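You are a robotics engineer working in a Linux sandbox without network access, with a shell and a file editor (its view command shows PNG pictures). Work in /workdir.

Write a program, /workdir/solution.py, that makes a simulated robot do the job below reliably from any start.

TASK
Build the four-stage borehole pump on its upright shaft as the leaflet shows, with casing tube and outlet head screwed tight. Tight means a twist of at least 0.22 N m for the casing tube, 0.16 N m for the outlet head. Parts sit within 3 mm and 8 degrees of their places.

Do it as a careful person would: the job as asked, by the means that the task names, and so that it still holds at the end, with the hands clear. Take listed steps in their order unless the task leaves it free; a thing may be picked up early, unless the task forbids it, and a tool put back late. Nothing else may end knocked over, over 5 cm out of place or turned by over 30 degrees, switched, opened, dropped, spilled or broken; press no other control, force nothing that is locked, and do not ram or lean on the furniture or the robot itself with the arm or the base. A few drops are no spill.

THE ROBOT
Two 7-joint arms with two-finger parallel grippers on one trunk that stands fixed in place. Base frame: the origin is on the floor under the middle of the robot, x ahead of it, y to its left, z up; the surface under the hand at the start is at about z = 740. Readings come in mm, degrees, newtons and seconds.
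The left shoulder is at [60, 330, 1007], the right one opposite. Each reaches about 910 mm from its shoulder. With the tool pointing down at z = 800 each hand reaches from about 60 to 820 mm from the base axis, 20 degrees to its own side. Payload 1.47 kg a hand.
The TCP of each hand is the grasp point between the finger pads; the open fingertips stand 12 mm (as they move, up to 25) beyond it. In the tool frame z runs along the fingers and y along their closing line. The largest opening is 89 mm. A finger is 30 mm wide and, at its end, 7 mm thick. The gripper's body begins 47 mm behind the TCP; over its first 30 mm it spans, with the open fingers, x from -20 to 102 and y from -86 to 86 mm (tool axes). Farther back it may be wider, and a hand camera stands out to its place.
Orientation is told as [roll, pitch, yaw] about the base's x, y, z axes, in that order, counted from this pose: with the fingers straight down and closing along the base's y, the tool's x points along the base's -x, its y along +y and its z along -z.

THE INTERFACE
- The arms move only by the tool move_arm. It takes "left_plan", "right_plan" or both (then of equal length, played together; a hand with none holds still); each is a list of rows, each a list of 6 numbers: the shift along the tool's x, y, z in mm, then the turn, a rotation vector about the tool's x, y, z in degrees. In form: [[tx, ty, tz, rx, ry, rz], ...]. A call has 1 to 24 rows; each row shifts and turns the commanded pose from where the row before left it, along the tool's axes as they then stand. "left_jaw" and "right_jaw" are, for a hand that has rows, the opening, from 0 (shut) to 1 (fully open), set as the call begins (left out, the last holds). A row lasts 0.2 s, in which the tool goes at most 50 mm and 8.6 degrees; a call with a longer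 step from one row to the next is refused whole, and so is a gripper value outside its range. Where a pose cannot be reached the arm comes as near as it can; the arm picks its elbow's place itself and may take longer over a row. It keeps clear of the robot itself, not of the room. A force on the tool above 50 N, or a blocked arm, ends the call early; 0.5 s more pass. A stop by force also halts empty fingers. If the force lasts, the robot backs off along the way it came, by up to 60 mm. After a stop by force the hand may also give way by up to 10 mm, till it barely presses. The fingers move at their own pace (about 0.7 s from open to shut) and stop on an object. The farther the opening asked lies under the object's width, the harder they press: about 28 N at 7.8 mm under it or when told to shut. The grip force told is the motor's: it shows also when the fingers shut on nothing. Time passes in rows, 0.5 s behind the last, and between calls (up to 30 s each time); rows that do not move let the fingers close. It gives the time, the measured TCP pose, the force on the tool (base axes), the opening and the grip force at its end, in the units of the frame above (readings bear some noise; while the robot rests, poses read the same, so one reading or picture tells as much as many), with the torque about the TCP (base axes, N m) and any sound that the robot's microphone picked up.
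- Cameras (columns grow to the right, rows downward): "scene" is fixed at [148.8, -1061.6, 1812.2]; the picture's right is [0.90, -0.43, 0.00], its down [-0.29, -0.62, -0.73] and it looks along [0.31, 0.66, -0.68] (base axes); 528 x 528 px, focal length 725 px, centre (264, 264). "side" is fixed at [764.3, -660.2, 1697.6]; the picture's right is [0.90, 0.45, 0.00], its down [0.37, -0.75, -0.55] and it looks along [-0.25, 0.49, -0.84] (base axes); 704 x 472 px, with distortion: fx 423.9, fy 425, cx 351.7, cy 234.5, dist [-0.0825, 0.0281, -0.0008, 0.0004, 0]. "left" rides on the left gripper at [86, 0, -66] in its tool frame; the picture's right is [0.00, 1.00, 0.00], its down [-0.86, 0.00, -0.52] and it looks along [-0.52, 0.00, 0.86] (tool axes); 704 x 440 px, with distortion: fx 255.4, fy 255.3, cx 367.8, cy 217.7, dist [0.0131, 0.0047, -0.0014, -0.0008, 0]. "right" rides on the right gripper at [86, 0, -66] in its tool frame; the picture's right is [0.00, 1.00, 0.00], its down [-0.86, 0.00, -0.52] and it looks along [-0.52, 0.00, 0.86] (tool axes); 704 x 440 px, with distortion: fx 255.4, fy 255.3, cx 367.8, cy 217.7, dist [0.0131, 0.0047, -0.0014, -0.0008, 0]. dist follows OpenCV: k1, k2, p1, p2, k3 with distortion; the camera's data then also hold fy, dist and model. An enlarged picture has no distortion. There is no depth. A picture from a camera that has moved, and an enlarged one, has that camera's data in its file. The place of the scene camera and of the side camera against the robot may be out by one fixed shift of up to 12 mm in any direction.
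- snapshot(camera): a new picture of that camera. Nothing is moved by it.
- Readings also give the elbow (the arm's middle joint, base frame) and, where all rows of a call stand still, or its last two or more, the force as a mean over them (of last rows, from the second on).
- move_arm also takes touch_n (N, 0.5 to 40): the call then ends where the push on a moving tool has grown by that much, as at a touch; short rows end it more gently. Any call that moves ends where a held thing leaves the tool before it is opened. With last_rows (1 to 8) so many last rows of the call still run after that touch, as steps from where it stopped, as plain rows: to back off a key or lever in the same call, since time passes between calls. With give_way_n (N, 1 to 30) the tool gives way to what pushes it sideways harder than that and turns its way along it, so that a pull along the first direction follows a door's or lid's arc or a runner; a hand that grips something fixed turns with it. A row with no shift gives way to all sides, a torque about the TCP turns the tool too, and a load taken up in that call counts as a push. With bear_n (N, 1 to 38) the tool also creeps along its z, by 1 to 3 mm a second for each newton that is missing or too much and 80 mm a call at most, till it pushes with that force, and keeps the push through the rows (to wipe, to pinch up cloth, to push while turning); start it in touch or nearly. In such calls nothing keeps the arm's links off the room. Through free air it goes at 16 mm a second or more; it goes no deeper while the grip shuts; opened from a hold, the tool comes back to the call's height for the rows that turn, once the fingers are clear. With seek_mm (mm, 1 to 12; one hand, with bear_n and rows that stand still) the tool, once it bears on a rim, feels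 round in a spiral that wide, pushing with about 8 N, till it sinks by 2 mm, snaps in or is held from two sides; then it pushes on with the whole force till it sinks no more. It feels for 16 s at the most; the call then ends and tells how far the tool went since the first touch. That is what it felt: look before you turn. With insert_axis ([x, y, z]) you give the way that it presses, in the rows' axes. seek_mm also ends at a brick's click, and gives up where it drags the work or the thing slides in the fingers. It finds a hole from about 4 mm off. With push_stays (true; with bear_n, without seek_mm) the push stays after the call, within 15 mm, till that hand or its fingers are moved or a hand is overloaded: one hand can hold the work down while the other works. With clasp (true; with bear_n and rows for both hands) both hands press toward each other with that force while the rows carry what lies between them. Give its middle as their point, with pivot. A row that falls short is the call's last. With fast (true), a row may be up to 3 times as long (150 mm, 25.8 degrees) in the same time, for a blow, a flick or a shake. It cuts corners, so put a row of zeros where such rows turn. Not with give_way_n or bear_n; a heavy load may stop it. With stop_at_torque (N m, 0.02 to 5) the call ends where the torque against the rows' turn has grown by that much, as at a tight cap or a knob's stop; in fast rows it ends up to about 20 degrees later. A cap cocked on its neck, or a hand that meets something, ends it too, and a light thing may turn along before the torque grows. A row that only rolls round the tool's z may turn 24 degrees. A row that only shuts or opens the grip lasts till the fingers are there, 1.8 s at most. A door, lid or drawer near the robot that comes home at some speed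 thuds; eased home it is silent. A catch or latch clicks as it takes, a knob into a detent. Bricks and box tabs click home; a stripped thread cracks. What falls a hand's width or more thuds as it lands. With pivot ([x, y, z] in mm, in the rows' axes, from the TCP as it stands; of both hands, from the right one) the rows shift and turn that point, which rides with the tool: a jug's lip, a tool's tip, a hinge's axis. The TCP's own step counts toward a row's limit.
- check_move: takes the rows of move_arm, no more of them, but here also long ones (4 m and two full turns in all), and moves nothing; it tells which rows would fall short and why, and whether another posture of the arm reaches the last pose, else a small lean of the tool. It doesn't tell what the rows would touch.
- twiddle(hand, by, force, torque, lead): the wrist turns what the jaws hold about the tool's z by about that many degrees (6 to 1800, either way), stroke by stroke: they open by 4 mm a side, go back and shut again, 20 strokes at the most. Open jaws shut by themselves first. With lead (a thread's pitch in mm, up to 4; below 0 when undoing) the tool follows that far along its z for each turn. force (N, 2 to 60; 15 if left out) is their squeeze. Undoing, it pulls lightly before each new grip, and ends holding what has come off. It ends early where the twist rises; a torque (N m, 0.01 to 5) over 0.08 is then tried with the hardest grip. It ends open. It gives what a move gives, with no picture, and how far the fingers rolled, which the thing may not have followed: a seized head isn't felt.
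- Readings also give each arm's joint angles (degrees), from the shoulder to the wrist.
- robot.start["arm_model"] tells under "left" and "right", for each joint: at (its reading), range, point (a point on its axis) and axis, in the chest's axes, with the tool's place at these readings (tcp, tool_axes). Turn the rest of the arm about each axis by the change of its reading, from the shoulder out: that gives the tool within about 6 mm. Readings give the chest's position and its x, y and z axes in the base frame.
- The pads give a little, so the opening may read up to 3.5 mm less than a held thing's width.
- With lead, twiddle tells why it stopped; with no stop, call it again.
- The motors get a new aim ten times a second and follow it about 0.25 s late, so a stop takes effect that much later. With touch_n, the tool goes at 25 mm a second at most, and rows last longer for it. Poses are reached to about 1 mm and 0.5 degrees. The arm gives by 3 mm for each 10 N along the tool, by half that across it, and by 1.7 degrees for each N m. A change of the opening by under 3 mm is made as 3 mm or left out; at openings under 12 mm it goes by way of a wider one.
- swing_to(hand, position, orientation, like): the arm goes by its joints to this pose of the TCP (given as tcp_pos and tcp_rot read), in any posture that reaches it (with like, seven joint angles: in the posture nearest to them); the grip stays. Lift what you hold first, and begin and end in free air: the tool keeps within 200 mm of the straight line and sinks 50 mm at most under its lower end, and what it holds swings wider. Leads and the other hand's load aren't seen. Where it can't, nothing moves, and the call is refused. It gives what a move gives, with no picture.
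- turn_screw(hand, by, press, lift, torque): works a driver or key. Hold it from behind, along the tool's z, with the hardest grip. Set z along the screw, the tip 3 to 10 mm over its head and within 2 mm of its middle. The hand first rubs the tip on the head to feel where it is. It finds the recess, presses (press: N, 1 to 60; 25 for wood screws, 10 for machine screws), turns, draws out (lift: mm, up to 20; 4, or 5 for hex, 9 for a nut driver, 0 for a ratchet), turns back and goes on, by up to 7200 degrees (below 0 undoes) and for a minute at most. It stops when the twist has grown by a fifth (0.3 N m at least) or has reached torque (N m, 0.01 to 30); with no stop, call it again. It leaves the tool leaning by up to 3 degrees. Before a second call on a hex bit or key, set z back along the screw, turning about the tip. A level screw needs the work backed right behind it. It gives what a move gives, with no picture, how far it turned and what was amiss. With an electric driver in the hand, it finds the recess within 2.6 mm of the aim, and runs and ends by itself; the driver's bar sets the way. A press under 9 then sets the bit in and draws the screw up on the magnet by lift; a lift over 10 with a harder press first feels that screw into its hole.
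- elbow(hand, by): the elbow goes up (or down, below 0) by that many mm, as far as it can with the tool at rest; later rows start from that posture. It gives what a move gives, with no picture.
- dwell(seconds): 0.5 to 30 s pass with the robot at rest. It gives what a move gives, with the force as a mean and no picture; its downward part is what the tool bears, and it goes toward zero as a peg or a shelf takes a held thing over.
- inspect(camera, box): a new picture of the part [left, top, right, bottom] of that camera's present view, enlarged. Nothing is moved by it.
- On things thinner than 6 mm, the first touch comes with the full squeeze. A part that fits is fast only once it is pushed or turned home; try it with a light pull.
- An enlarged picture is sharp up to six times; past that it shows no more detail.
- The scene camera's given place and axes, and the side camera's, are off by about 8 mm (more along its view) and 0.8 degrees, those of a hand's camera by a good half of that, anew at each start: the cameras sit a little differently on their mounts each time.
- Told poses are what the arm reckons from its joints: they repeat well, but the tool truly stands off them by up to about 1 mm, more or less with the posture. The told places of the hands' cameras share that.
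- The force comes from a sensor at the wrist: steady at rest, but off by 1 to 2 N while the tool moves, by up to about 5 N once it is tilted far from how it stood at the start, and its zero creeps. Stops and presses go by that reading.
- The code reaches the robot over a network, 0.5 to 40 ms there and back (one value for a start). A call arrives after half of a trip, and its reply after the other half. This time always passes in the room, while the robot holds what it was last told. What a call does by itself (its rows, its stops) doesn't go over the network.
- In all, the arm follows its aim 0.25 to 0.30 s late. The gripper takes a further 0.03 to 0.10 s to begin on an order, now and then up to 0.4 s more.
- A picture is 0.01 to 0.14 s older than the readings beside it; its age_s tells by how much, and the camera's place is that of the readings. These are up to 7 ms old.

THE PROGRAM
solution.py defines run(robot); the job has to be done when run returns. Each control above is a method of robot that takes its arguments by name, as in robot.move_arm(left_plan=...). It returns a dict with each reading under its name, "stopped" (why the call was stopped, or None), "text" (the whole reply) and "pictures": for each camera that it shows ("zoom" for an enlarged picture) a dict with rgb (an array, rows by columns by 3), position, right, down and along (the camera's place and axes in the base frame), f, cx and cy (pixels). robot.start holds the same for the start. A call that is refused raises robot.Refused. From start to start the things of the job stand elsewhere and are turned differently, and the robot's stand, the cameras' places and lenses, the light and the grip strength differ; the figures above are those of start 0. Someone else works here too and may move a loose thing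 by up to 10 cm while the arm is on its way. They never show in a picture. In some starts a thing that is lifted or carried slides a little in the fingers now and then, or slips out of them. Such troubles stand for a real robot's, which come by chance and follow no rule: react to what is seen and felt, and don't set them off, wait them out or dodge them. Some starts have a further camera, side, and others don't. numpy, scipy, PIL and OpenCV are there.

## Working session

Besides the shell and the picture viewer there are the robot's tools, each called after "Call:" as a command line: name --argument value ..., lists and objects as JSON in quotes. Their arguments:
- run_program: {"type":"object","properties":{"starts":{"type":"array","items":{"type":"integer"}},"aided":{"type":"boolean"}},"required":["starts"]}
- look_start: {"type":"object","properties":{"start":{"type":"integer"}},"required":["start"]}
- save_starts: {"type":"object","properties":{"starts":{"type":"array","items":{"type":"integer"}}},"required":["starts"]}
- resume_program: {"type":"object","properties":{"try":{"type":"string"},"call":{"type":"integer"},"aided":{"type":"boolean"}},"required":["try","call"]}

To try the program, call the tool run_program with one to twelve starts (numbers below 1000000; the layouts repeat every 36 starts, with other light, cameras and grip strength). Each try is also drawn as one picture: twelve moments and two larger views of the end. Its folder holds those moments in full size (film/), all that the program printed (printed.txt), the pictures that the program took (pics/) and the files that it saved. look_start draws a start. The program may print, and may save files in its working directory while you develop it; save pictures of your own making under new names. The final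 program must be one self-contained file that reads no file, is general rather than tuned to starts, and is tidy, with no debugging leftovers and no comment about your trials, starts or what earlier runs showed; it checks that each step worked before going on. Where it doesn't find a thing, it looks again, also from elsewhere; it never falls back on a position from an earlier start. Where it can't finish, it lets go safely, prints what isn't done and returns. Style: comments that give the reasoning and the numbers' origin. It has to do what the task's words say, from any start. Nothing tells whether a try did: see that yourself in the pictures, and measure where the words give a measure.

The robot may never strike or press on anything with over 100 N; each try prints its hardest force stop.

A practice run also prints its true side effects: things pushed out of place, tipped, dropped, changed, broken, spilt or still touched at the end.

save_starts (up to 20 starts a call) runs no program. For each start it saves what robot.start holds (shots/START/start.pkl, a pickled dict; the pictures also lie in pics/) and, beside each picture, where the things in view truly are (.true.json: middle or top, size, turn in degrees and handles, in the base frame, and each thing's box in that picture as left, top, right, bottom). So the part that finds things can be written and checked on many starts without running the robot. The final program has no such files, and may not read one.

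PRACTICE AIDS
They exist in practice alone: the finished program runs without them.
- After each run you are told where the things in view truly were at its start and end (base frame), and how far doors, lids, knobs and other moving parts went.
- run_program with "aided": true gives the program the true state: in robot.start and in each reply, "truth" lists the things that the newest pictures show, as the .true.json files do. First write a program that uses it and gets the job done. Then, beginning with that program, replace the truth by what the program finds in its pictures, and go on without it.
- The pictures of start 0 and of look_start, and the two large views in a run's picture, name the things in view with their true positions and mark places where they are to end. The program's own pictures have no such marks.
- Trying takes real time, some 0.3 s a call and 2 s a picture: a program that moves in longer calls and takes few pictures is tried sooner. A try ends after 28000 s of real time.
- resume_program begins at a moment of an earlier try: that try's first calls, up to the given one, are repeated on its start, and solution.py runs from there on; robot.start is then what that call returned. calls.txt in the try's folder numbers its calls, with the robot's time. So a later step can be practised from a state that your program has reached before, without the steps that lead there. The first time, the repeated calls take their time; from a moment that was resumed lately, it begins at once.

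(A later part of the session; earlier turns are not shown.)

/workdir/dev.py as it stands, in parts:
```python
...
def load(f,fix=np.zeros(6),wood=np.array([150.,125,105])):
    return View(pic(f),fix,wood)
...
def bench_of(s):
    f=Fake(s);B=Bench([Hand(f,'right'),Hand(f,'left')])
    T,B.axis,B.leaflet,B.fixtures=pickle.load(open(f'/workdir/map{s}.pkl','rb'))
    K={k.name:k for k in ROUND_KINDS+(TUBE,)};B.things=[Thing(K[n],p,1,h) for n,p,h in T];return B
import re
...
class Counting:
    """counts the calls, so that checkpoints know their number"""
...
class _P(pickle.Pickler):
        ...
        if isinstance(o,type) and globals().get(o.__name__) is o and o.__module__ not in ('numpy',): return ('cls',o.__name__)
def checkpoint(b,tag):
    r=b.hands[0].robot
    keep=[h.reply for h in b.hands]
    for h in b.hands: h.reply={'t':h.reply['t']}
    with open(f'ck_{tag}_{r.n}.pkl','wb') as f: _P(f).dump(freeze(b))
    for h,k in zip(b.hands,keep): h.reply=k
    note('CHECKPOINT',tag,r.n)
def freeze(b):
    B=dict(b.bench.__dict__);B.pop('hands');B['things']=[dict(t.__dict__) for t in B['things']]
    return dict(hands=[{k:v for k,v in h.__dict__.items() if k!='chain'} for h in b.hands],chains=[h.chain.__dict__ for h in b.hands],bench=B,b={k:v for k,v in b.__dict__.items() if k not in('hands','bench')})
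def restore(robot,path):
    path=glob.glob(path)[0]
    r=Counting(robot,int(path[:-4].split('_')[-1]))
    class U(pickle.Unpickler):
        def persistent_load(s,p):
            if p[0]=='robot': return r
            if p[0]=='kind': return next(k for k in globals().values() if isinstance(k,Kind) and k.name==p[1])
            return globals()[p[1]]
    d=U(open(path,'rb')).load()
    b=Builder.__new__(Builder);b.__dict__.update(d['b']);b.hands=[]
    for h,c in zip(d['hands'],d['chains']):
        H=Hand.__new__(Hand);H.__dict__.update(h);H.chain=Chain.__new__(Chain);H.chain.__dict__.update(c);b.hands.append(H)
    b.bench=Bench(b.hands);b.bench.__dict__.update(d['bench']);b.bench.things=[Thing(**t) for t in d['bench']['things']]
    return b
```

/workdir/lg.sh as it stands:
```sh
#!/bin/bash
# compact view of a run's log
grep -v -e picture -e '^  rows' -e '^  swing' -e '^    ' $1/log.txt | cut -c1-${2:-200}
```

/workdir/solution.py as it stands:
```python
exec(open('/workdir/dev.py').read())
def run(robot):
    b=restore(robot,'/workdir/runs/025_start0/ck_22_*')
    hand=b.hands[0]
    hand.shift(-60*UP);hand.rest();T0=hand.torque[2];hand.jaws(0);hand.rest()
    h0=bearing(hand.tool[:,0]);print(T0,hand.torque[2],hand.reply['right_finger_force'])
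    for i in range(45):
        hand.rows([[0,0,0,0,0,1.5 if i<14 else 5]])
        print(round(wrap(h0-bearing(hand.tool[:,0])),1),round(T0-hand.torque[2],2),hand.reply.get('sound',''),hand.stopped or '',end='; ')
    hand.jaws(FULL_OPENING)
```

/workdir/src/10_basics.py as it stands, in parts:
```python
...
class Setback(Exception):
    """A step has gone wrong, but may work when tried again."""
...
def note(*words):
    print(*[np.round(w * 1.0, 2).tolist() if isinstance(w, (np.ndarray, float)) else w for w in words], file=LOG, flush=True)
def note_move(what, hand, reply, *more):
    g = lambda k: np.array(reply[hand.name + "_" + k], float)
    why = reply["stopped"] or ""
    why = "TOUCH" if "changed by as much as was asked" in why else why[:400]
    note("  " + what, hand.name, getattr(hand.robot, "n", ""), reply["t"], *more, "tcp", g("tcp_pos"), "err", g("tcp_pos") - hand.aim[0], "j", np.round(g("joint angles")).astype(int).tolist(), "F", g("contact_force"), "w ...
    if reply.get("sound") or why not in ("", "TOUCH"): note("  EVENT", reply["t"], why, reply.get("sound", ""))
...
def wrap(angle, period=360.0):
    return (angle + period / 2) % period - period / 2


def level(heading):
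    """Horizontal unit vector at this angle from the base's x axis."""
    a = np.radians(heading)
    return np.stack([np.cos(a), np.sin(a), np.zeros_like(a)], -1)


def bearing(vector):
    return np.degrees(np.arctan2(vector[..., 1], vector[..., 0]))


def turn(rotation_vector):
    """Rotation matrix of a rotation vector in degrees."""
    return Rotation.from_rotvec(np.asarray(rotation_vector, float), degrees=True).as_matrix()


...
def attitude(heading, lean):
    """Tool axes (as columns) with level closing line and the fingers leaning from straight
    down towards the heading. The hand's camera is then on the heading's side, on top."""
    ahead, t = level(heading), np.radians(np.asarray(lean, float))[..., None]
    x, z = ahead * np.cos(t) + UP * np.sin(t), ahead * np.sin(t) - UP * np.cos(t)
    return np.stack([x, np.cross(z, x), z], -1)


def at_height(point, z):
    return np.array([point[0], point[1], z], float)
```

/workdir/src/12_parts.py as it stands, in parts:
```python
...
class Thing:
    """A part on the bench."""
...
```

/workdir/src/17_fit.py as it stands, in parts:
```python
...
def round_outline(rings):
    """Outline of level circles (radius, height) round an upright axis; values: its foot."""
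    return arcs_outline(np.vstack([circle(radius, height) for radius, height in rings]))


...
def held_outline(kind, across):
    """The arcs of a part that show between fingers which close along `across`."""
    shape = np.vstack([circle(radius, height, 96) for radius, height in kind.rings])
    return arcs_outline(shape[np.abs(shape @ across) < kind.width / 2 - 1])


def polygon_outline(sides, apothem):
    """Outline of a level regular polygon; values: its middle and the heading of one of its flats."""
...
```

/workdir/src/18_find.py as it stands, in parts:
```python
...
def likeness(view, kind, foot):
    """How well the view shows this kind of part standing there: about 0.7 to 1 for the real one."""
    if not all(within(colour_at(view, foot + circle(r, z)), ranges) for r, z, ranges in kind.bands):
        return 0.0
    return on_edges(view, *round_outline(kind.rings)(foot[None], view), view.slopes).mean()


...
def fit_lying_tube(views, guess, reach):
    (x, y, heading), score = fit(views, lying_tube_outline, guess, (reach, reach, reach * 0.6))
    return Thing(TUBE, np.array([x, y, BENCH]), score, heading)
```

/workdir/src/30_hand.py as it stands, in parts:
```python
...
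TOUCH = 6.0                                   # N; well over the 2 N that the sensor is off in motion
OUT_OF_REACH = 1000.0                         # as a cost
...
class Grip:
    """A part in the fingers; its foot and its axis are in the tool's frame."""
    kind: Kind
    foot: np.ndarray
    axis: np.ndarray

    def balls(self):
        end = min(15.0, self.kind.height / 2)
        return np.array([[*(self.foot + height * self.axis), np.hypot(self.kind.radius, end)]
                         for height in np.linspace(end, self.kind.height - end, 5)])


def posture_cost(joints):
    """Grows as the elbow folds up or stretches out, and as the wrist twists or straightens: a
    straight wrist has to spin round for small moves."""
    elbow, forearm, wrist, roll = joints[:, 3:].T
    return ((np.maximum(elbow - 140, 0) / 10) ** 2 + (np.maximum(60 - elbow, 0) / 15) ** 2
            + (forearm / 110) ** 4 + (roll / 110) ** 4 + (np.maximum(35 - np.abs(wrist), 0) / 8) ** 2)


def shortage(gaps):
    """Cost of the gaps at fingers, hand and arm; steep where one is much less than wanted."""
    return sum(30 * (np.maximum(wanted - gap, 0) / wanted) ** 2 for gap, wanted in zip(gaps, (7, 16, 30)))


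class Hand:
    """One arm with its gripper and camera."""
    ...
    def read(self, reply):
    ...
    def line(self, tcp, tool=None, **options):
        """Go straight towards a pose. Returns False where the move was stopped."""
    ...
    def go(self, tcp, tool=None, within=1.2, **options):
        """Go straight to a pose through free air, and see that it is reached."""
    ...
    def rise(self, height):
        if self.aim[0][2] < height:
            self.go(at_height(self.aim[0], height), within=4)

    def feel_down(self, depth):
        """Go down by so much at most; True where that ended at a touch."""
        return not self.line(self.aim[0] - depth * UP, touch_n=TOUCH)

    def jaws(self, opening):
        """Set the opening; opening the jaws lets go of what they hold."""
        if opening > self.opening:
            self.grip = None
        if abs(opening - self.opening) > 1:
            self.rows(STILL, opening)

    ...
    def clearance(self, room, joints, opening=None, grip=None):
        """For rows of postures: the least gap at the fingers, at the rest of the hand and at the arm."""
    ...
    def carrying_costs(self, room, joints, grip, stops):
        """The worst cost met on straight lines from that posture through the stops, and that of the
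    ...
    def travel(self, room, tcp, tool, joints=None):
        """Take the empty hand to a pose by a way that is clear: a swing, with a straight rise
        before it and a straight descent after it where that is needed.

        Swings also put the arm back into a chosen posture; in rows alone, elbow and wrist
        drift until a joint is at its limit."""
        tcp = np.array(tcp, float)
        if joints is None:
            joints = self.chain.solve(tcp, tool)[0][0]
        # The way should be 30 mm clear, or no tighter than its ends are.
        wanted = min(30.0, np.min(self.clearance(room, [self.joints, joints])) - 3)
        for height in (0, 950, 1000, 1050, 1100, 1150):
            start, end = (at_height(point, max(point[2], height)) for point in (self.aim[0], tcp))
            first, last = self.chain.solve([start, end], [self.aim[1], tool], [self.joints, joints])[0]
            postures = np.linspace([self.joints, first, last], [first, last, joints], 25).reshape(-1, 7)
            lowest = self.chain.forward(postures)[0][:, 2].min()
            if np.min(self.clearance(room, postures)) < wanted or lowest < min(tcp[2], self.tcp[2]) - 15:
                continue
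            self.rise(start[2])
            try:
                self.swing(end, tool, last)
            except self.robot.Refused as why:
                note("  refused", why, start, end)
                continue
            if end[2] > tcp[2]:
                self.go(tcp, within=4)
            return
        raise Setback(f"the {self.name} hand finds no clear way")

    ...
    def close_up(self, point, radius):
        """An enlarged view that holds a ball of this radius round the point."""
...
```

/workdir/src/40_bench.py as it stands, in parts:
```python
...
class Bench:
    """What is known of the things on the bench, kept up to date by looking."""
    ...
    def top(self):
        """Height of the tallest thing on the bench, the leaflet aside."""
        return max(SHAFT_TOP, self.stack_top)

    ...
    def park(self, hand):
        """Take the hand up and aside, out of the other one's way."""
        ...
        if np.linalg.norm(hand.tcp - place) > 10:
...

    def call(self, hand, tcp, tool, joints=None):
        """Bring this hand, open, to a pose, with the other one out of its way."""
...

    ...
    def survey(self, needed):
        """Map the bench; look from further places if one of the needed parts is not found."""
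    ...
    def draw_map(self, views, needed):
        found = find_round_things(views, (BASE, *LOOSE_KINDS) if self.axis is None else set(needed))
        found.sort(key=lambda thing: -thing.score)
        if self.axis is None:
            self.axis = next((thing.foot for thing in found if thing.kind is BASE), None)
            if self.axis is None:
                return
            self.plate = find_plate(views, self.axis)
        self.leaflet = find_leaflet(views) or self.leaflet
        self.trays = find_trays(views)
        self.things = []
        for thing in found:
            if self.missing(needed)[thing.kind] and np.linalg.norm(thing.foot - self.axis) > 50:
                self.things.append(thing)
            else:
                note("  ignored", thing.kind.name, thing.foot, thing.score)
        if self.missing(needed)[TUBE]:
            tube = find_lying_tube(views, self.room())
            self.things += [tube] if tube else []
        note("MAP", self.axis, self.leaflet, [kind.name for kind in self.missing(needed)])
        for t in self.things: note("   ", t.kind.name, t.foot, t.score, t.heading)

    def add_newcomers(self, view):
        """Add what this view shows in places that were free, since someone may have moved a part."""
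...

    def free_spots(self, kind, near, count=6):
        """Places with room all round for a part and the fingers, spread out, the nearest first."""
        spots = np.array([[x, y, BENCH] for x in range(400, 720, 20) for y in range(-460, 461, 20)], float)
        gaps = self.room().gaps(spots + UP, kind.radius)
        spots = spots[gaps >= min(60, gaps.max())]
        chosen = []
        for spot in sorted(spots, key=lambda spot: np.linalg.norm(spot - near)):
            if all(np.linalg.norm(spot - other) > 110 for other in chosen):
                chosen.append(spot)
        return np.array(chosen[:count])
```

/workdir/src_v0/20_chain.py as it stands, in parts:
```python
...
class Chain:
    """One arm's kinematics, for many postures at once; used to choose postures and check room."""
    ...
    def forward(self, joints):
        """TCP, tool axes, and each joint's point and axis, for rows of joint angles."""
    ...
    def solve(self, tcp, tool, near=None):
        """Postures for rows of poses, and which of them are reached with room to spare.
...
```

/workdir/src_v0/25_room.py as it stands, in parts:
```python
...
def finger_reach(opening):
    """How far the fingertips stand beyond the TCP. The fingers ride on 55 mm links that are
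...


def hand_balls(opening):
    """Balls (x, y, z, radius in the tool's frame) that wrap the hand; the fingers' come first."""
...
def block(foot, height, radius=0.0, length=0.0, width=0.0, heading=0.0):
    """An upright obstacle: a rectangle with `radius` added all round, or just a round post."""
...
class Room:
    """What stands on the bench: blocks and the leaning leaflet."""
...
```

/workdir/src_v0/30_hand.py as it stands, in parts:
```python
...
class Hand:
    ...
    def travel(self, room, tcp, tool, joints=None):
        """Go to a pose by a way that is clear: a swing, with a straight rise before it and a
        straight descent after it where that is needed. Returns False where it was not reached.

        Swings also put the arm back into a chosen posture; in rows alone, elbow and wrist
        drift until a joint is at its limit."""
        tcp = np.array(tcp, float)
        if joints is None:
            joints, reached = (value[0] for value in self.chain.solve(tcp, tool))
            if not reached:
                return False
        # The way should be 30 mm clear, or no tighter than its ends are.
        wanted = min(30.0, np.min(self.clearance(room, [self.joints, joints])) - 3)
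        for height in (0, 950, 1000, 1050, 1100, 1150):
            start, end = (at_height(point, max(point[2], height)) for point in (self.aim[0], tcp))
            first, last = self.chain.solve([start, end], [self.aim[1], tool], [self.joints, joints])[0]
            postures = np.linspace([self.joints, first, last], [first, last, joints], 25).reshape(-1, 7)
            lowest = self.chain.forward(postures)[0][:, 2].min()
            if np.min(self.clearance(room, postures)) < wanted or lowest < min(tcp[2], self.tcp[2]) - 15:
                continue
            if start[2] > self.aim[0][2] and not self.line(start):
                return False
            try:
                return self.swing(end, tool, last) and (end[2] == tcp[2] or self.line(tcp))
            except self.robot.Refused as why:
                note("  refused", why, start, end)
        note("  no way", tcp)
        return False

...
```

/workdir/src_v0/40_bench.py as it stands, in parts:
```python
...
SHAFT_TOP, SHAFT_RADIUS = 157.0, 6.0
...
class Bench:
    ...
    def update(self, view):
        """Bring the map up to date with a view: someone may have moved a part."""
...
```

```bash
cd /workdir
cat > src/50_parts.py <<'EOF'


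# ------------------------------------------------------------ planning a grasp

# With the fingers leaning by 44 degrees, the shaft passes in front of the palm, so that a part can
# be carried all the way home, and the hand's camera stands almost straight above the part.
LEAN = 44.0
LEANS = np.array([LEAN, 40, 50, 31, 20, 12, 4])
HEADROOM = 20.0                               # under a part as it is carried over the pump

# Ways to hold the lying tube: the fingers' lean, and how far ahead of its middle they take it.
# That end is turned up, and the palm has to clear it.
LYING_HOLDS = (-22, 29), (-12, 24), (0, 34), (30, -34), (45, -44)


@dataclass
class Grasp:
    cost: float
    thing: Thing
    hand: Hand
    tool: np.ndarray
    offset: np.ndarray                        # of the TCP from the thing's foot
    opening: float
    joints: np.ndarray
    grip: Grip


def grip_pose(kind, heading, lean):
    """TCP (from the part's foot) and tool axes for holding an upright part. It is held by the pads'
    lowest corners, a little behind its middle, where the pads' edges have risen by 1.8 mm at most."""
    tool = attitude(heading, lean)
    behind = 1.8 / np.tan(np.radians(np.maximum(lean, 22)))
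    corner = kind.low * UP - np.asarray(behind)[..., None] * level(heading)
    return corner - tool @ [-FINGER_HALF_WIDTH, 0, finger_reach(kind.width)], tool


def leans_for(kind, height):
    """The leans at which the hand clears the shaft when it holds this part `height` above the bench."""
    offsets, tools = grip_pose(kind, 0 * LEANS, LEANS)
    balls = hand_balls(kind.width)[FINGER_BALLS:]
    centres = (BENCH + height) * UP + offsets[:, None] + balls[:, :3] @ tools.transpose(0, 2, 1)
    return LEANS[Room([block((0, 0), SHAFT_TOP, SHAFT_RADIUS)]).gaps(centres, balls[:, 3]).min(1) > 2]


def upright_grasps(bench, thing, leans):
    """For each hand and opening, the best way to take an upright part with one of these leans."""
    kind, room, grasps = thing.kind, bench.room(without=thing), []
    headings, leans = (values.ravel() for values in np.meshgrid(np.arange(-180.0, 180, 7.5), leans))
    offsets, tools = grip_pose(kind, headings, leans)
    for hand in bench.hands:
        joints, reached = hand.chain.solve(thing.foot + offsets, tools)
        raised, also = hand.chain.solve(thing.foot + offsets + (bench.top() + HEADROOM) * UP, tools, joints)
        strain = np.max([posture_cost(joints + share * (raised - joints)) for share in (0, 0.5, 1)], 0)
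        for play in (16, 9):
            gaps = hand.clearance(room, joints, kind.width + play)
            costs = strain + shortage(gaps) + np.abs(leans - LEAN) / 8 + (16 - play) / 3
            costs[~reached | ~also | (np.min(gaps, 0) < 0)] = OUT_OF_REACH
            i = costs.argmin()
            grip = Grip(kind, -offsets[i] @ tools[i], UP @ tools[i])
            grasps.append(Grasp(costs[i], thing, hand, tools[i], offsets[i], kind.width + play, joints[i], grip))
    return grasps


def lying_grasps(bench, thing):
    """Ways to take the lying tube, each with the cost of then standing it on end."""
    kind, room, grasps = thing.kind, bench.room(without=thing), []
    for hand, heading, (lean, ahead) in itertools.product(bench.hands, thing.heading + np.array([0, 180]), LYING_HOLDS):
        tool, upward = attitude(heading, lean), np.sign(ahead) * level(heading)
        offset = (kind.radius + 4) * UP + ahead * level(heading)
        grip = Grip(kind, (kind.radius * UP - kind.height / 2 * upward - offset) @ tool, upward @ tool)
        joints, reached = hand.chain.solve(thing.foot + offset, tool)
        raised, also = hand.chain.solve(thing.foot + offset + (bench.top() + HEADROOM) * UP, tool, joints)
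        gaps = hand.clearance(room, joints, kind.width + 20)
        if reached and also and np.min(gaps) > 0:
            cost = (posture_cost(joints) + shortage(gaps))[0] + standing_plan(bench, room, hand, raised[0], grip)[0]
            grasps.append(Grasp(cost, thing, hand, tool, offset, kind.width + 20, joints[0], grip))
    return grasps


def standing_plan(bench, room, hand, joints, grip):
    """The best way, from that posture, to stand what the hand holds on a free spot: its cost,
    the spot, the height from which the part comes down on it, and the tool's axes."""
    tcp, tool = (value[0] for value in hand.chain.forward(joints[None])[:2])
    upright = Rotation.align_vectors([UP], [tool @ grip.axis])[0].as_matrix() @ tool
    ways = itertools.product(bench.free_spots(room, grip.kind, tcp), (90.0, bench.top() + HEADROOM), range(-120, 121, 30))
    spots, heights, turns = (np.array(column) for column in zip(*ways))
    tools = turn(np.outer(turns, UP)) @ upright
    ends = spots - tools @ grip.foot
    costs = hand.carrying_costs(room, joints, grip, [(ends + np.outer(heights, UP), tools), (ends, tools)])
    costs += np.linalg.norm(ends - tcp, axis=1) / 300 + np.abs(turns) / 100
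    best = costs.argmin()
    return costs[best], spots[best], heights[best], tools[best]


# ------------------------------------------------------ picking up, setting down

def locate(view, thing, reach):
    """Correct a thing's place by this view, which has to show it within `reach` of there."""
    if thing.heading is None:
        foot, score = fit([view], round_outline(thing.kind.rings), thing.foot, (reach, reach, 0))
        there = score > 0.45 and likeness(view, thing.kind, foot) > 0
    else:
        seen = fit_lying_tube([view], (*thing.foot[:2], thing.heading), reach)
        foot, score, there = seen.foot, seen.score, seen.score > 0.3
    note("  located", foot - thing.foot, score, there)
    if not there:
        raise Setback("it is not where it was")
    thing.foot = foot


def pick_up(bench, find_grasps):
    """Take a part in the best of the ways that find_grasps() gives, and lift it clear of all
    other things. Returns the hand that holds it."""
    for _ in range(3):
        grasp = min(find_grasps(), key=lambda grasp: grasp.cost, default=None)
        if grasp is None or grasp.cost >= OUT_OF_REACH:
            raise Setback("it is not found, or cannot be reached")
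        hand, thing, kind = grasp.hand, grasp.thing, grasp.thing.kind
        note("TAKE", kind.name, thing.foot, hand.name, "heading", bearing(grasp.tool[:, 1]) + 90, "lean", np.degrees(np.arcsin(grasp.tool[2, 0])), grasp.opening, grasp.cost)
        above = thing.foot + grasp.offset + (bench.top() + HEADROOM) * UP
        bench.call(hand, above, grasp.tool, hand.chain.solve(above, grasp.tool, grasp.joints)[0][0])
        view = hand.close_up(thing.foot, 110)
        locate(view, thing, 6)
        if not bench.add_newcomers(view):
            break
    # The last stretch is felt, from above the tallest loose thing.
    hand.go(thing.foot + grasp.offset + 75 * UP, within=4, opening=grasp.opening)
    if not hand.line(thing.foot + grasp.offset, touch_n=TOUCH):
        raise Setback("something is in the fingers' way")
    view = hand.close_up(thing.foot + kind.height / 2 * UP, kind.radius + 10) if thing.heading is None else hand.close_up(thing.foot + kind.radius * UP, 100)
    locate(view, thing, 4)
    if np.linalg.norm(thing.foot + grasp.offset - hand.tcp) > 1.2:
        hand.go(thing.foot + grasp.offset)
    grip = grasp.grip
    if kind is IMPELLER:
        grip.flats = level(find_bore(view, thing.foot, 0, 30)) @ hand.tool
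    hand.jaws(0)
    note("  shut", hand.opening)
    # The head is an octagon, which the jaws may meet across its corners.
    if not -2 < hand.opening - kind.width < (4.5 if kind is HEAD else 2):
        raise Setback("the fingers have not closed on it")
    # The jaws centre the part along their closing line.
    grip.foot += (thing.foot + grasp.offset - hand.tcp) @ hand.tool * [1, 0, 1]
    hand.grip = grip
    bench.things.remove(thing)
    hand.rise(above[2])
    return hand


def find_bore(view, foot, heading, reach):
    """The heading of one of the flats in an impeller's bore."""
    start = *(foot + IMPELLER.height * UP), heading
    (*_, heading), score = fit([view], polygon_outline(6, BORE_APOTHEM), start, (1, 1, 0, reach))
    note("  bore", heading - start[3], score)
    if score < 0.35:
        raise Setback("its bore does not show")
    return heading


def set_down(bench, hand):
    """Stand what the hand holds on a free spot of the bench."""
    kind = hand.grip.kind
    cost, spot, height, tool = standing_plan(bench, bench.room(), hand, hand.joints, hand.grip)
    note("SET DOWN", kind.name, cost, spot, height)
    end = spot - tool @ hand.grip.foot
    hand.go(end + height * UP, tool, within=4)
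    hand.go(end + 50 * UP, within=4)
    if not hand.feel_down(62):
        raise Setback("it does not touch the bench")
    note("  stood", hand.foot() - spot)
    thing = Thing(kind, at_height(hand.foot(), BENCH))
    bench.things.append(thing)
    hand.jaws(FULL_OPENING)
    hand.rise(end[2] + 90)
EOF
cat > src/55_stack.py <<'EOF'


# ------------------------------------------------------------ building the pump

HEIGHTS = dict(STEPS)
SEATED = 1.7            # heights by touch are good to 1.2 mm; a part that rides on a rim is 3 mm high
TRIES = 5

# What shows the axis once the shaft's tip is covered, and the height of its foot.
GUIDES = {POPPET: (SEAT, HEIGHTS[SEAT]), TUBE: (SEAT, HEIGHTS[SEAT]), HEAD: (TUBE, HEIGHTS[TUBE] - THREAD_TRAVEL)}


class Builder:
    """Carries out the leaflet's steps."""

    def __init__(self, robot):
        self.robot = robot
        self.hands = [Hand(robot, "right"), Hand(robot, "left")]
        self.bench = Bench(self.hands)
        self.steps = list(STEPS)              # still to do
        self.loose = None                     # tube or head that is on but not yet tight
        self.flats = 0.0                      # heading of one of the shaft's flats

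    def build(self):
        """Do all that is left to do; raises Setback where a step fails time and again."""
        while self.steps or self.loose:
            checkpoint(self, len(STEPS) - len(self.steps))  # dev
            for failures in range(TRIES):
                try:
                    if failures or self.bench.axis is None:
                        self.clear_hands()
                        self.bench.survey([kind for kind, _ in self.steps])
                    self.screw() if self.loose else self.add_part(*self.steps[0])
                    break
                except (Setback, self.robot.Refused) as why:
                    print(f"{self.left_to_do()[0]}: {why}")
                    note("SETBACK", self.left_to_do()[0], why)
            else:
                raise Setback("it failed time and again")

    def left_to_do(self):
        tightening = [f"tighten the {self.loose.name}"] if self.loose else []
        return tightening + [f"fit the {kind.name}" for kind, _ in self.steps]

    def clear_hands(self):
        """Take the hands straight up out of whatever they are in, and set down what they hold."""
        for hand in self.hands:
            lowest = hand.foot()[2] if hand.grip else hand.tcp[2] - 30
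            if not hand.grip:
                hand.jaws(hand.opening + 10)
            hand.rise(hand.tcp[2] + BENCH + self.bench.top() + HEADROOM - lowest)
            if hand.grip:
                set_down(self.bench, hand)

    # ---- adding a part

    def add_part(self, kind, height):
        bench = self.bench

        def loose(lying):
            return [thing for thing in bench.things if thing.kind is kind and (thing.heading is not None) == lying]
        if loose(lying=True) and not loose(lying=False):
            set_down(bench, pick_up(bench, lambda: lying_grasps(bench, loose(lying=True)[0])))
        leans = leans_for(kind, height)
        hand = pick_up(bench, lambda: [grasp for thing in loose(lying=False) for grasp in upright_grasps(bench, thing, leans)])
        axis = self.bring_over(hand, height)
        self.lower(hand, axis, height)
        above = hand.tcp[2] + bench.top() + HEADROOM - height
        hand.jaws(hand.opening + 8)
        bench.stack_top = max(bench.stack_top, height + kind.height)
        hand.rise(above)
        self.check_placed(hand, kind, axis + height * UP)
        self.steps.pop(0)
        self.loose = kind if kind in TIGHT else None

    def bring_over(self, hand, height):
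        """Bring the held part onto the axis, just above the pump and with its bore turned to fit.
        Part and axis are measured from one pose, so that the arm's and the camera's errors cancel."""
        bench, grip = self.bench, hand.grip
        turns = np.arange(-150.0, 151, 10)
        if grip.kind is IMPELLER:
            turns = wrap(self.flats - bearing(hand.tool @ grip.flats), 60) + np.arange(-120, 121, 60)
        tools = turn(np.outer(turns, UP)) @ hand.aim[1]
        homes = bench.axis + height * UP - tools @ grip.foot
        # The camera looks past the front of the part, or down through the tube.
        back = 0 if grip.kind is TUBE else grip.kind.radius + 16
        lookouts = homes + (bench.top() + 15 - height) * UP - back * level(bearing(tools[:, :, 1]) + 90)
        costs = hand.carrying_costs(bench.room(pump=False), hand.joints, grip, [(lookouts, tools), (homes, tools)])
        best = np.argmin(costs + np.abs(turns) / 100)
        note("  carry", turns[best], costs[best])
        if costs[best] >= OUT_OF_REACH:
            raise Setback("it cannot be brought to the pump as it is held")
        hand.go(lookouts[best], tools[best], within=4)
        self.measure_load(hand)
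        axis = self.find_axis(hand, grip.kind)
        tool = hand.aim[1]
        if grip.kind is IMPELLER:
            tool = turn(wrap(self.flats - bearing(hand.tool @ grip.flats), 60) * UP) @ tool
        hand.go(axis + (bench.top() + 8) * UP - tool @ grip.foot, tool)
        return axis

    def measure_load(self, hand):
        """See where the part sits in the fingers."""
        grip, kind, expected = hand.grip, hand.grip.kind, hand.foot()
        view = hand.close_up(expected + kind.height / 2 * UP, kind.radius + 10)
        outline = held_outline(kind, hand.tool[:, 1])
        foot, score = fit([view], outline, expected, (4, 4, 9))
        note("  held", foot - expected, score)
        # From above, heights show only to about 1.5 mm: less than that is no slide.
        if abs(foot[2] - expected[2]) < 1.5:
            foot, score = fit([view], outline, at_height(foot, expected[2]), (1, 1, 0), 3)
        if score < 0.4:
            raise Setback("it does not sit right in the fingers")
        grip.foot = (foot - hand.tcp) @ hand.tool
        if kind is IMPELLER:
            grip.flats = level(find_bore(view, foot, bearing(hand.tool @ grip.flats), 12)) @ hand.tool

    def find_axis(self, hand, kind):
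        """The foot of the pump's axis as this hand's camera sees it."""
        axis = self.bench.axis
        if kind in GUIDES:
            guide, height = GUIDES[kind]
            view = hand.close_up(axis + (height + guide.height) * UP, guide.radius + 8)
            seen, score = fit([view], round_outline(guide.rings[:2]), axis + height * UP, (3, 3, 0))
        else:
            view = hand.close_up(axis + SHAFT_TOP * UP, 15)
            start = *(axis + SHAFT_TOP * UP), 0
            (*seen, self.flats), score = fit([view], polygon_outline(6, TIP_APOTHEM), start, (3, 3, 0, 30))
        note("  axis", hand.name, at_height(seen, BENCH) - axis, self.flats, score)
        if score < 0.5:
            raise Setback("the pump's axis does not show")
        return at_height(seen, BENCH)

    def lower(self, hand, axis, height):
        """Take the held part down the axis till it touches at its own height."""
        def excess():
            return hand.foot()[2] - BENCH - height
        for _ in range(4):
            # A touch is only felt for sure when the move would go on by 10 mm.
            touched = hand.feel_down(excess() + 10)
            note("  down", touched, excess(), hand.foot() - axis)
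            if not touched or abs(excess()) > SEATED:
                self.measure_load(hand)
            if touched and excess() < SEATED:
                note("PUT", hand.grip.kind.name, height, excess())
                return
            hand.go(hand.tcp + at_height(axis - hand.foot(), 3))
        raise Setback("it does not go home")

    def check_placed(self, hand, kind, home):
        """See that the part has stayed in its place."""
        hand.go(hand.aim[0] - 8 * level(bearing(hand.tool[:, 1]) + 90), within=4, opening=FULL_OPENING)
        view = hand.close_up(home + kind.height * UP, kind.radius + 12)
        foot, score = fit([view], round_outline(kind.rings), home, (3, 3, 0))
        note("  placed", foot - home, score, likeness(view, kind, foot))
        if score < 0.35 or np.linalg.norm(foot - home) > 2.5:
            raise Setback("it does not show in its place")

    # ---- screwing

    def screw(self):
        """Turn the tube or the head down from above, till it holds more than the torque asked."""
        bench, kind = self.bench, self.loose
        # The pads then lie on the tube's wall below its thread, or on the head's flats.
        tcp = bench.axis + (HEIGHTS[kind] + kind.height - (12 if kind is TUBE else -8)) * UP
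        tools = attitude(np.arange(-180.0, 180, 5), np.zeros(72))
        choices = []
        for hand in self.hands:
            joints, reached = hand.chain.solve(np.tile(tcp, (len(tools), 1)), tools)
            # With the last joint at zero, the strokes can be long in both directions.
            costs = posture_cost(joints) + (joints[:, 6] / 20) ** 2 + OUT_OF_REACH * ~reached
            choices.append((costs.min(), hand, tools[costs.argmin()], joints[costs.argmin()]))
        _, hand, tool, joints = min(choices, key=lambda choice: choice[0])
        bench.call(hand, tcp + 60 * UP, tool, hand.chain.solve(tcp + 60 * UP, tool, joints)[0][0])
        if not hand.line(tcp, touch_n=TOUCH, opening=kind.width + 20):
            raise Setback("something is in the fingers' way")
        turned = 0
        for _ in range(4):
            # A third more than asked allows for the sensor's error and for the thread's settling.
            reply = self.robot.twiddle(hand=hand.name, by=720, force=20, torque=TIGHT[kind] * 4 / 3, lead=THREAD_LEAD)
            note_move("twiddle", hand, reply, reply["fingers rolled"])
            hand.read(reply)
            hand.aim = hand.tcp, hand.tool
            turned += reply["fingers rolled"]
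            if hand.stopped:
                break
        note("SCREWED", kind.name, turned, hand.stopped)
        if "rose to the torque" not in (hand.stopped or ""):
            raise Setback("it does not come tight")
        hand.jaws(FULL_OPENING)
        hand.rise(tcp[2] + 60)
        self.loose = None


def run(robot):
    robot = Counting(robot)  # dev
    builder = Builder(robot)
    finish(builder)


def finish(builder):
    robot = builder.robot
    try:
        builder.build()
        print("The pump is built; casing tube and outlet head are tight.")
    except Setback:
        print("Not done:", ", ".join(builder.left_to_do()))
    try:
        builder.clear_hands()
        for hand in builder.hands:
            builder.bench.park(hand)
    except (Setback, robot.Refused) as why:
        print("The hands could not be taken aside:", why)
EOF
python - <<'EOF'
def sub(f,a,b,cnt=1):
    s=open(f).read(); assert a in s,(f,a); open(f,'w').write(s.replace(a,b,cnt))
f='/workdir/src/30_hand.py'
sub(f,'''    """A part in the fingers; its foot and its axis are in the tool's frame."""
    kind: Kind
    foot: np.ndarray
    axis: np.ndarray
''','''    """A part in the fingers; its foot and its directions are in the tool's frame."""
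    kind: Kind
    foot: np.ndarray
    axis: np.ndarray
    flats: np.ndarray = None                  # the way that one flat of an impeller's bore faces
''')
sub(f,'''            self.rise(start[2])
            try:''','''            if start[2] > self.aim[0][2] and not self.line(start):
                raise Setback("the hand was stopped on its way")
            try:''')
f='/workdir/src/40_bench.py'
sub(f,'''    def free_spots(self, kind, near, count=6):''','''    @staticmethod
    def free_spots(room, kind, near, count=5):''')
sub(f,'gaps = self.room().gaps(spots + UP, kind.radius)','gaps = room.gaps(spots + UP, kind.radius)')
f='/workdir/dev.py'
s=open(f).read()
s=s.replace("ROUND_KINDS+(TUBE,)","LOOSE_KINDS")
a=s.index('def checkpoint(')
s=s[:a]+'''def checkpoint(b,tag):
    r=b.hands[0].robot
    with open(f'ck_{tag}_{r.n}.pkl','wb') as f: _P(f).dump(freeze(b))
    note('CHECKPOINT',tag,r.n)
def freeze(b):
    B=dict(b.bench.__dict__);B.pop('hands');B['things']=[dict(t.__dict__) for t in B['things']]
    return dict(hands=[{k:v for k,v in h.__dict__.items() if k not in('chain','camera','grip')} for h in b.hands],cams=[{k:(v if k!='rgb' else v.shape) for k,v in h.camera.items()} for h in b.hands],grips=[h.grip and h.grip.__dict__ for h in b.hands],chains=[h.chain.__dict__ for h in b.hands],bench=B,b={k:v for k,v in b.__dict__.items() if k not in('hands','bench')})
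def restore(robot,path):
    path=sorted(glob.glob(path),key=lambda p:int(p[:-4].split('_')[-1]))[0]
    r=Counting(robot,int(path[:-4].split('_')[-1]))
    class U(pickle.Unpickler):
        def persistent_load(s,p):
            if p[0]=='robot': return r
            if p[0]=='kind': return next(k for k in globals().values() if isinstance(k,Kind) and k.name==p[1])
            return globals()[p[1]]
    d=U(open(path,'rb')).load()
    b=Builder.__new__(Builder);b.__dict__.update(d['b']);b.hands=[]
    for h,c,cam,g in zip(d['hands'],d['chains'],d['cams'],d['grips']):
        H=Hand.__new__(Hand);H.__dict__.update(h);H.chain=Chain.__new__(Chain);H.chain.__dict__.update(c);b.hands.append(H)
        H.camera=dict(cam,rgb=np.zeros(cam['rgb'],np.uint8));H.grip=g and Grip(**g)
    b.bench=Bench(b.hands);b.bench.__dict__.update(d['bench']);b.bench.things=[Thing(**t) for t in d['bench']['things']]
    return b
def resumed(robot,path):
    b=restore(robot,path)
    st=robot.start
    if 'right_tcp_pos' not in st: st=robot.dwell(seconds=0.5)
    for h in b.hands: h.read(st);h.aim=h.tcp,h.tool
    return b
'''
open(f,'w').write(s)
EOF
cat > mkdev.sh <<'EOF'
#!/bin/bash
# development solution: a frozen copy of the modules and the dev helpers
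cd /workdir
{ cat src/[1-8]*.py; sed -n '3,$p' dev.py | sed '1i import glob'; [ -n "$1" ] && cat "$1"; } > solution.py
python -m py_compile solution.py
EOF
chmod +x mkdev.sh; ./mkdev.sh
cat > /tmp/t.py <<'EOF'
exec(open('/workdir/dev.py').read())
for s in (0,2,3,5,6,9,11,13):
    B=bench_of(s); B.plate=B.fixtures; 
    t=time.time()
    tube=[t for t in B.things if t.kind is TUBE][0]
    head=[t for t in B.things if t.kind is HEAD][0]
    allt=B.things
    B.things=[tube,head];B.stack_top=185
    g=sorted(lying_grasps(B,tube),key=lambda g:g.cost)
    print(s,tube.foot,round(tube.heading),round(time.time()-t,1),[(x.hand.name,round(x.cost,1),round(np.degrees(np.arcsin(x.tool[2,0])))) for x in g[:4]])
EOF
python /tmp/t.py
```

```text
0 [ 550.35 -446.77  740.  ] 55 4.6 [('right', np.float64(2.7), 30), ('right', np.float64(4.8), 30), ('right', np.float64(5.5), -12), ('right', np.float64(5.8), -22)]
2 [ 609.15 -305.29  740.  ] 135 4.8 [('left', np.float64(4.1), 30), ('right', np.float64(4.3), -22), ('right', np.float64(4.7), 30), ('right', np.float64(6.1), -12)]
3 [ 584.   -292.62  740.  ] 47 4.2 [('right', np.float64(4.2), 45), ('right', np.float64(5.9), -12), ('right', np.float64(6.0), 0), ('right', np.float64(6.1), 30)]
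5 [ 618.92 -350.04  740.  ] 144 4.0 [('right', np.float64(5.1), 45), ('right', np.float64(5.1), -22), ('right', np.float64(5.4), -12), ('right', np.float64(5.5), 0)]
6 [ 467.54 -468.45  740.  ] 107 5.0 [('right', np.float64(3.8), 30), ('right', np.float64(4.8), -22), ('right', np.float64(4.9), 45), ('right', np.float64(5.4), -12)]
9 [ 729.09 -251.37  740.  ] -179 1.2 [('right', np.float64(7.2), 45), ('right', np.float64(19.5), 30)]
11 [441.49 -92.05 740.  ] 119 7.2 [('right', np.float64(3.6), 30), ('right', np.float64(4.0), 30), ('left', np.float64(4.7), -12), ('right', np.float64(4.8), 45)]
13 [ 740.34 -444.61  740.  ] 62 2.0 [('right', np.float64(1.7), 30), ('right', np.float64(2.3), 45), ('right', np.float64(4.8), -22), ('right', np.float64(5.3), -12)]
```

Call:
run_program --starts '[1]'

```text
start 1: the program ran to its end; ended at 322 s after 193 calls; force stops 0; side effects: none; picture: runs/029_start1/film.png
truly, at the start (base frame, mm): strainer ring middle [769.0, 168.0, 753.0], turned -165.0 degrees; thrust spacer middle [424.0, -100.0, 746.0], turned -156.0 degrees; stage cup middle [539.0, -60.0, 748.0], turned 16.0 degrees; stage impeller middle [455.0, -252.0, 750.0], turned -165.0 degrees; stage diffuser middle [690.0, -26.0, 746.0], turned -6.0 degrees; stage cup middle [663.0, 90.0, 748.0], turned -6.0 degrees; stage impeller middle [316.0, -144.0, 750.0], turned 72.0 degrees; stage diffuser middle [777.0, -315.0, 746.0], turned -16.0 degrees; stage cup middle [629.0, 244.0, 748.0], turned -131.0 degrees; stage impeller middle [660.0, -134.0, 750.0], turned -172.0 degrees; stage diffuser middle [770.0, -86.0, 746.0], turned -105.0 degrees; stage cup middle [518.0, 227.0, 748.0], turned -135.0 degrees; stage impeller middle [543.0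, -186.0, 750.0], turned -14.0 degrees; stage diffuser middle [658.0, -242.0, 746.0], turned 127.0 degrees; bearing sleeve middle [407.0, 207.0, 745.0], turned 161.0 degrees; bearing spider middle [501.0, 133.0, 749.0], turned -23.0 degrees
truly, at the end (base frame, mm): strainer ring middle [565.0, 41.0, 775.0], turned -125.0 degrees; thrust spacer middle [424.0, -100.0, 746.0], turned -156.0 degrees; stage cup middle [539.0, -60.0, 748.0], turned 16.0 degrees; stage impeller middle [455.0, -252.0, 750.0], turned -165.0 degrees; stage diffuser middle [690.0, -26.0, 746.0], turned -6.0 degrees; stage cup middle [663.0, 90.0, 748.0], turned -6.0 degrees; stage impeller middle [316.0, -144.0, 750.0], turned 72.0 degrees; stage diffuser middle [777.0, -315.0, 746.0], turned -16.0 degrees; stage cup middle [629.0, 244.0, 748.0], turned -131.0 degrees; stage impeller middle [660.0, -134.0, 750.0], turned -172.0 degrees; stage diffuser middle [770.0, -86.0, 746.0], turned -105.0 degrees; stage cup middle [518.0, 227.0, 748.0], turned -135.0 degrees; stage impeller middle [543.0, -186.0, 750.0], turned -14.0 degrees; stage diffuser middle [658.0, -242.0, 746.0], turned 127.0 degrees; bearing sleeve middle [407.0, 207.0, 745.0], turned 161.0 degrees; bearing spider middle [501.0, 133.0, 749.0], turned -23.0 degrees
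fit the thrust spacer: it is not where it was
fit the thrust spacer: it is not where it was
fit the thrust spacer: it is not where it was
fit the thrust spacer: it is not where it was
fit the thrust spacer: it is not where it was
Not done: fit the thrust spacer, fit the stage cup, fit the stage impeller, fit the stage diffuser, fit the stage cup, fit the stage impeller, fit the stage diffuser, fit the stage cup, fit the stage impeller, fit the stage diffuser, fit the stage cup, fit the stage impeller, fit the stage diffuser, fit the bearing sleeve, fit the bearing spider, fit the valve seat, fit the poppet, fit the casing tube, fit the outlet head
```

```bash
cd /workdir; ./lg.sh runs/029_start1 170 | head -60; ls runs/029_start1/pics | wc -l
```

```text
CHECKPOINT 0 0
calibrated right [1.09, -1.87, -6.0, -0.14, -0.11, 0.12] 0.35 [151.0, 125.0, 107.0]
calibrated left [4.05, 1.53, 1.44, 0.0, -0.25, -0.15] 0.33 [160.0, 138.0, 121.0]
  ignored pump base [567.0, 39.76, 740.0] 0.83
MAP [567.0, 39.76, 740.0] (array([831.1 ,  70.75, 740.  ]), np.float64(-0.5)) []
TAKE strainer ring [772.02, 167.76, 740.0] left heading -67.5 lean 44.0 75 0.59
  located [-0.44, 1.11, 0.0] 0.97 True
  located [-0.25, -0.99, 0.0] 0.88 True
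  shut 58.8
  carry 40.0 39.06
  held [1.58, -0.44, 1.11] 0.79
  axis left [0.93, -0.7, 0.0] -30.0 0.98
  down True -0.5 [0.4, -0.25, 21.5]
PUT strainer ring 22.0 -0.5
  placed [-0.19, 1.3, 0.0] 0.97 0.97
CHECKPOINT 1 44
TAKE thrust spacer [424.5, -99.76, 740.0] left heading -75.0 lean 50.0 32.5 1.46
  located [2.37, -0.96, 0.0] 0.97 True
  located [-0.3, -0.35, 0.0] 0.95 False
SETBACK fit the thrust spacer it is not where it was
MAP [567.0, 39.76, 740.0] (array([831.06,  70.75, 740.  ]), np.float64(-0.5)) []
TAKE thrust spacer [424.5, -99.5, 740.0] left heading -75.0 lean 50.0 32.5 1.46
  located [2.15, -1.56, 0.0] 0.97 True
  located [0.0, 0.0, 0.0] 0.95 False
SETBACK fit the thrust spacer it is not where it was
MAP [567.0, 39.76, 740.0] (array([829.89,  71.53, 740.  ]), np.float64(-1.0)) []
TAKE thrust spacer [424.5, -99.51, 740.0] left heading -75.0 lean 50.0 32.5 1.46
  located [2.44, -1.41, 0.0] 0.97 True
  located [-0.3, -0.15, 0.0] 0.95 False
SETBACK fit the thrust spacer it is not where it was
MAP [567.0, 39.76, 740.0] (array([829.12,  70.77, 740.  ]), np.float64(-0.5)) []
TAKE thrust spacer [424.5, -99.63, 740.0] left heading -75.0 lean 50.0 32.5 1.46
  located [1.93, -0.89, 0.0] 0.97 True
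  located [0.1, -0.54, 0.0] 0.95 False
SETBACK fit the thrust spacer it is not where it was
MAP [567.0, 39.76, 740.0] (array([829.13,  70.77, 740.  ]), np.float64(-0.5)) []
TAKE thrust spacer [424.5, -99.96, 740.0] left heading -75.0 lean 50.0 32.5 1.46
  located [2.0, -0.44, 0.0] 0.97 True
  located [0.1, -0.49, 0.0] 0.95 False
SETBACK fit the thrust spacer it is not where it was
158
```

```bash
cd /workdir
cat > ed.py <<'EOF'
def sub(f,a,b,cnt=1):
    import glob
    f=glob.glob('/workdir/src/'+f+'*')[0]
    s=open(f).read(); assert a in s,(f,a); open(f,'w').write(s.replace(a,b,cnt))
EOF
python - <<'EOF'
from ed import sub
sub('50','there = score > 0.45 and likeness(view, thing.kind, foot) > 0','there = score > 0.5')
sub('40','blocks = self.plate + self.trays','blocks = list(self.trays)')
sub('40','''block(self.axis, SHAFT_TOP, SHAFT_RADIUS)]
        return''','''block(self.axis, SHAFT_TOP, SHAFT_RADIUS), *self.plate]
        return''')
EOF
./mkdev.sh
```

```text
(no output)
```

Call:
run_program --starts '[1,2]'

```text
start 1: the program ran to its end; ended at 922 s after 543 calls; force stops 0; side effects: none; picture: runs/030_start1/film.png
truly, at the start (base frame, mm): strainer ring middle [769.0, 168.0, 753.0], turned -165.0 degrees; thrust spacer middle [424.0, -100.0, 746.0], turned -156.0 degrees; stage cup middle [539.0, -60.0, 748.0], turned 16.0 degrees; stage impeller middle [455.0, -252.0, 750.0], turned -165.0 degrees; stage diffuser middle [690.0, -26.0, 746.0], turned -6.0 degrees; stage cup middle [663.0, 90.0, 748.0], turned -6.0 degrees; stage impeller middle [316.0, -144.0, 750.0], turned 72.0 degrees; stage diffuser middle [777.0, -315.0, 746.0], turned -16.0 degrees; stage cup middle [629.0, 244.0, 748.0], turned -131.0 degrees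; stage impeller middle [660.0, -134.0, 750.0], turned -172.0 degrees; stage diffuser middle [770.0, -86.0, 746.0], turned -105.0 degrees; stage cup middle [518.0, 227.0, 748.0], turned -135.0 degrees; stage impeller middle [543.0, -186.0, 750.0], turned -14.0 degrees; stage diffuser middle [658.0, -242.0, 746.0], turned 127.0 degrees; bearing sleeve middle [407.0, 207.0, 745.0], turned 161.0 degrees; bearing spider middle [501.0, 133.0, 749.0], turned -23.0 degrees
truly, at the end (base frame, mm): strainer ring middle [565.0, 39.0, 775.0], turned 165.0 degrees; thrust spacer middle [566.0, 40.0, 794.0], turned -133.0 degrees; stage cup middle [565.0, 40.0, 871.0], turned 8.0 degrees; stage impeller middle [565.0, 40.0, 833.0], turned -90.0 degrees; stage diffuser middle [564.0, 40.0, 860.0], turned -7.0 degrees; stage cup middle [565.0, 40.0, 849.0], turned 15.0 degrees; stage impeller middle [565.0, 40.0, 877.0], turned 91.0 degrees; stage diffuser middle [565.0, 40.0, 838.0], turned 25.0 degrees; stage cup middle [566.0, 40.0, 827.0], turned -151.0 degrees; stage impeller middle [565.0, 40.0, 811.0], turned -151.0 degrees; stage diffuser middle [565.0, 40.0, 816.0], turned -96.0 degrees; stage cup middle [566.0, 40.0, 805.0], turned -156.0 degrees; stage impeller middle [565.0, 40.0, 855.0], turned -29.0 degrees; stage diffuser middle [565.0, 40.0, 882.0], turned 168.0 degrees; bearing sleeve middle [566.0, 40.0, 893.0], turned 132.0 degrees; bearing spider middle [566.0, 40.0, 894.0], turned -22.0 degrees
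fit the stage diffuser: it slipped out of the fingers
fit the casing tube: the left hand finds no clear way
fit the casing tube: the left hand finds no clear way
fit the casing tube: the left hand finds no clear way
The pump is built; casing tube and outlet head are tight.

start 2: the program ran to its end; ended at 369 s after 244 calls; force stops 0; side effects: none; picture: runs/030_start2/film.png
truly, at the start (base frame, mm): strainer ring middle [703.0, 2.0, 753.0], turned -7.0 degrees; thrust spacer middle [724.0, 221.0, 746.0], turned -120.0 degrees; stage cup middle [553.0, 355.0, 748.0], turned 84.0 degrees; stage impeller middle [344.0, 46.0, 750.0], turned -34.0 degrees; stage diffuser middle [397.0, -114.0, 746.0], turned 97.0 degrees; stage cup middle [360.0, 263.0, 748.0], turned 50.0 degrees; stage impeller middle [741.0, 119.0, 750.0], turned 130.0 degrees; stage diffuser middle [761.0, -216.0, 746.0], turned 152.0 degrees; stage cup middle [464.0, 147.0, 748.0], turned -35.0 degrees; stage impeller middle [697.0, -135.0, 750.0], turned -169.0 degrees; stage diffuser middle [499.0, -3.0, 746.0], turned -21.0 degrees; stage cup middle [611.0, 445.0, 748.0], turned -101.0 degrees; stage impeller middle [781.0, -27.0, 750.0], turned 53.0 degrees; stage diffuser middle [596.0, -25.0, 746.0], turned -138.0 degrees; bearing sleeve middle [638.0, 114.0, 745.0], turned -147.0 degrees; bearing spider middle [749.0, 404.0, 749.0], turned 97.0 degrees
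truly, at the end (base frame, mm): strainer ring middle [566.0, 90.0, 775.0], turned 13.0 degrees; thrust spacer middle [566.0, 90.0, 794.0], turned -141.0 degrees; stage cup middle [553.0, 355.0, 748.0], turned 84.0 degrees; stage impeller middle [344.0, 46.0, 750.0], turned -34.0 degrees; stage diffuser middle [397.0, -114.0, 746.0], turned 97.0 degrees; stage cup middle [360.0, 263.0, 748.0], turned 50.0 degrees; stage impeller middle [741.0, 119.0, 750.0], turned 130.0 degrees; stage diffuser middle [761.0, -216.0, 746.0], turned 152.0 degrees; stage cup middle [464.0, 147.0, 748.0], turned -35.0 degrees; stage impeller middle [697.0, -135.0, 750.0], turned -169.0 degrees; stage diffuser middle [499.0, -3.0, 746.0], turned -21.0 degrees; stage cup middle [611.0, 445.0, 748.0], turned -101.0 degrees; stage impeller middle [781.0, -27.0, 750.0], turned 53.0 degrees; stage diffuser middle [596.0, -25.0, 746.0], turned -138.0 degrees; bearing sleeve middle [638.0, 114.0, 745.0], turned -147.0 degrees; bearing spider middle [749.0, 404.0, 749.0], turned 97.0 degrees
fit the stage cup: the arm does not reach
fit the stage cup: the arm does not reach
fit the stage cup: the arm does not reach
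fit the stage cup: the arm does not reach
fit the stage cup: the arm does not reach
Not done: fit the stage cup, fit the stage impeller, fit the stage diffuser, fit the stage cup, fit the stage impeller, fit the stage diffuser, fit the stage cup, fit the stage impeller, fit the stage diffuser, fit the stage cup, fit the stage impeller, fit the stage diffuser, fit the bearing sleeve, fit the bearing spider, fit the valve seat, fit the poppet, fit the casing tube, fit the outlet head
```

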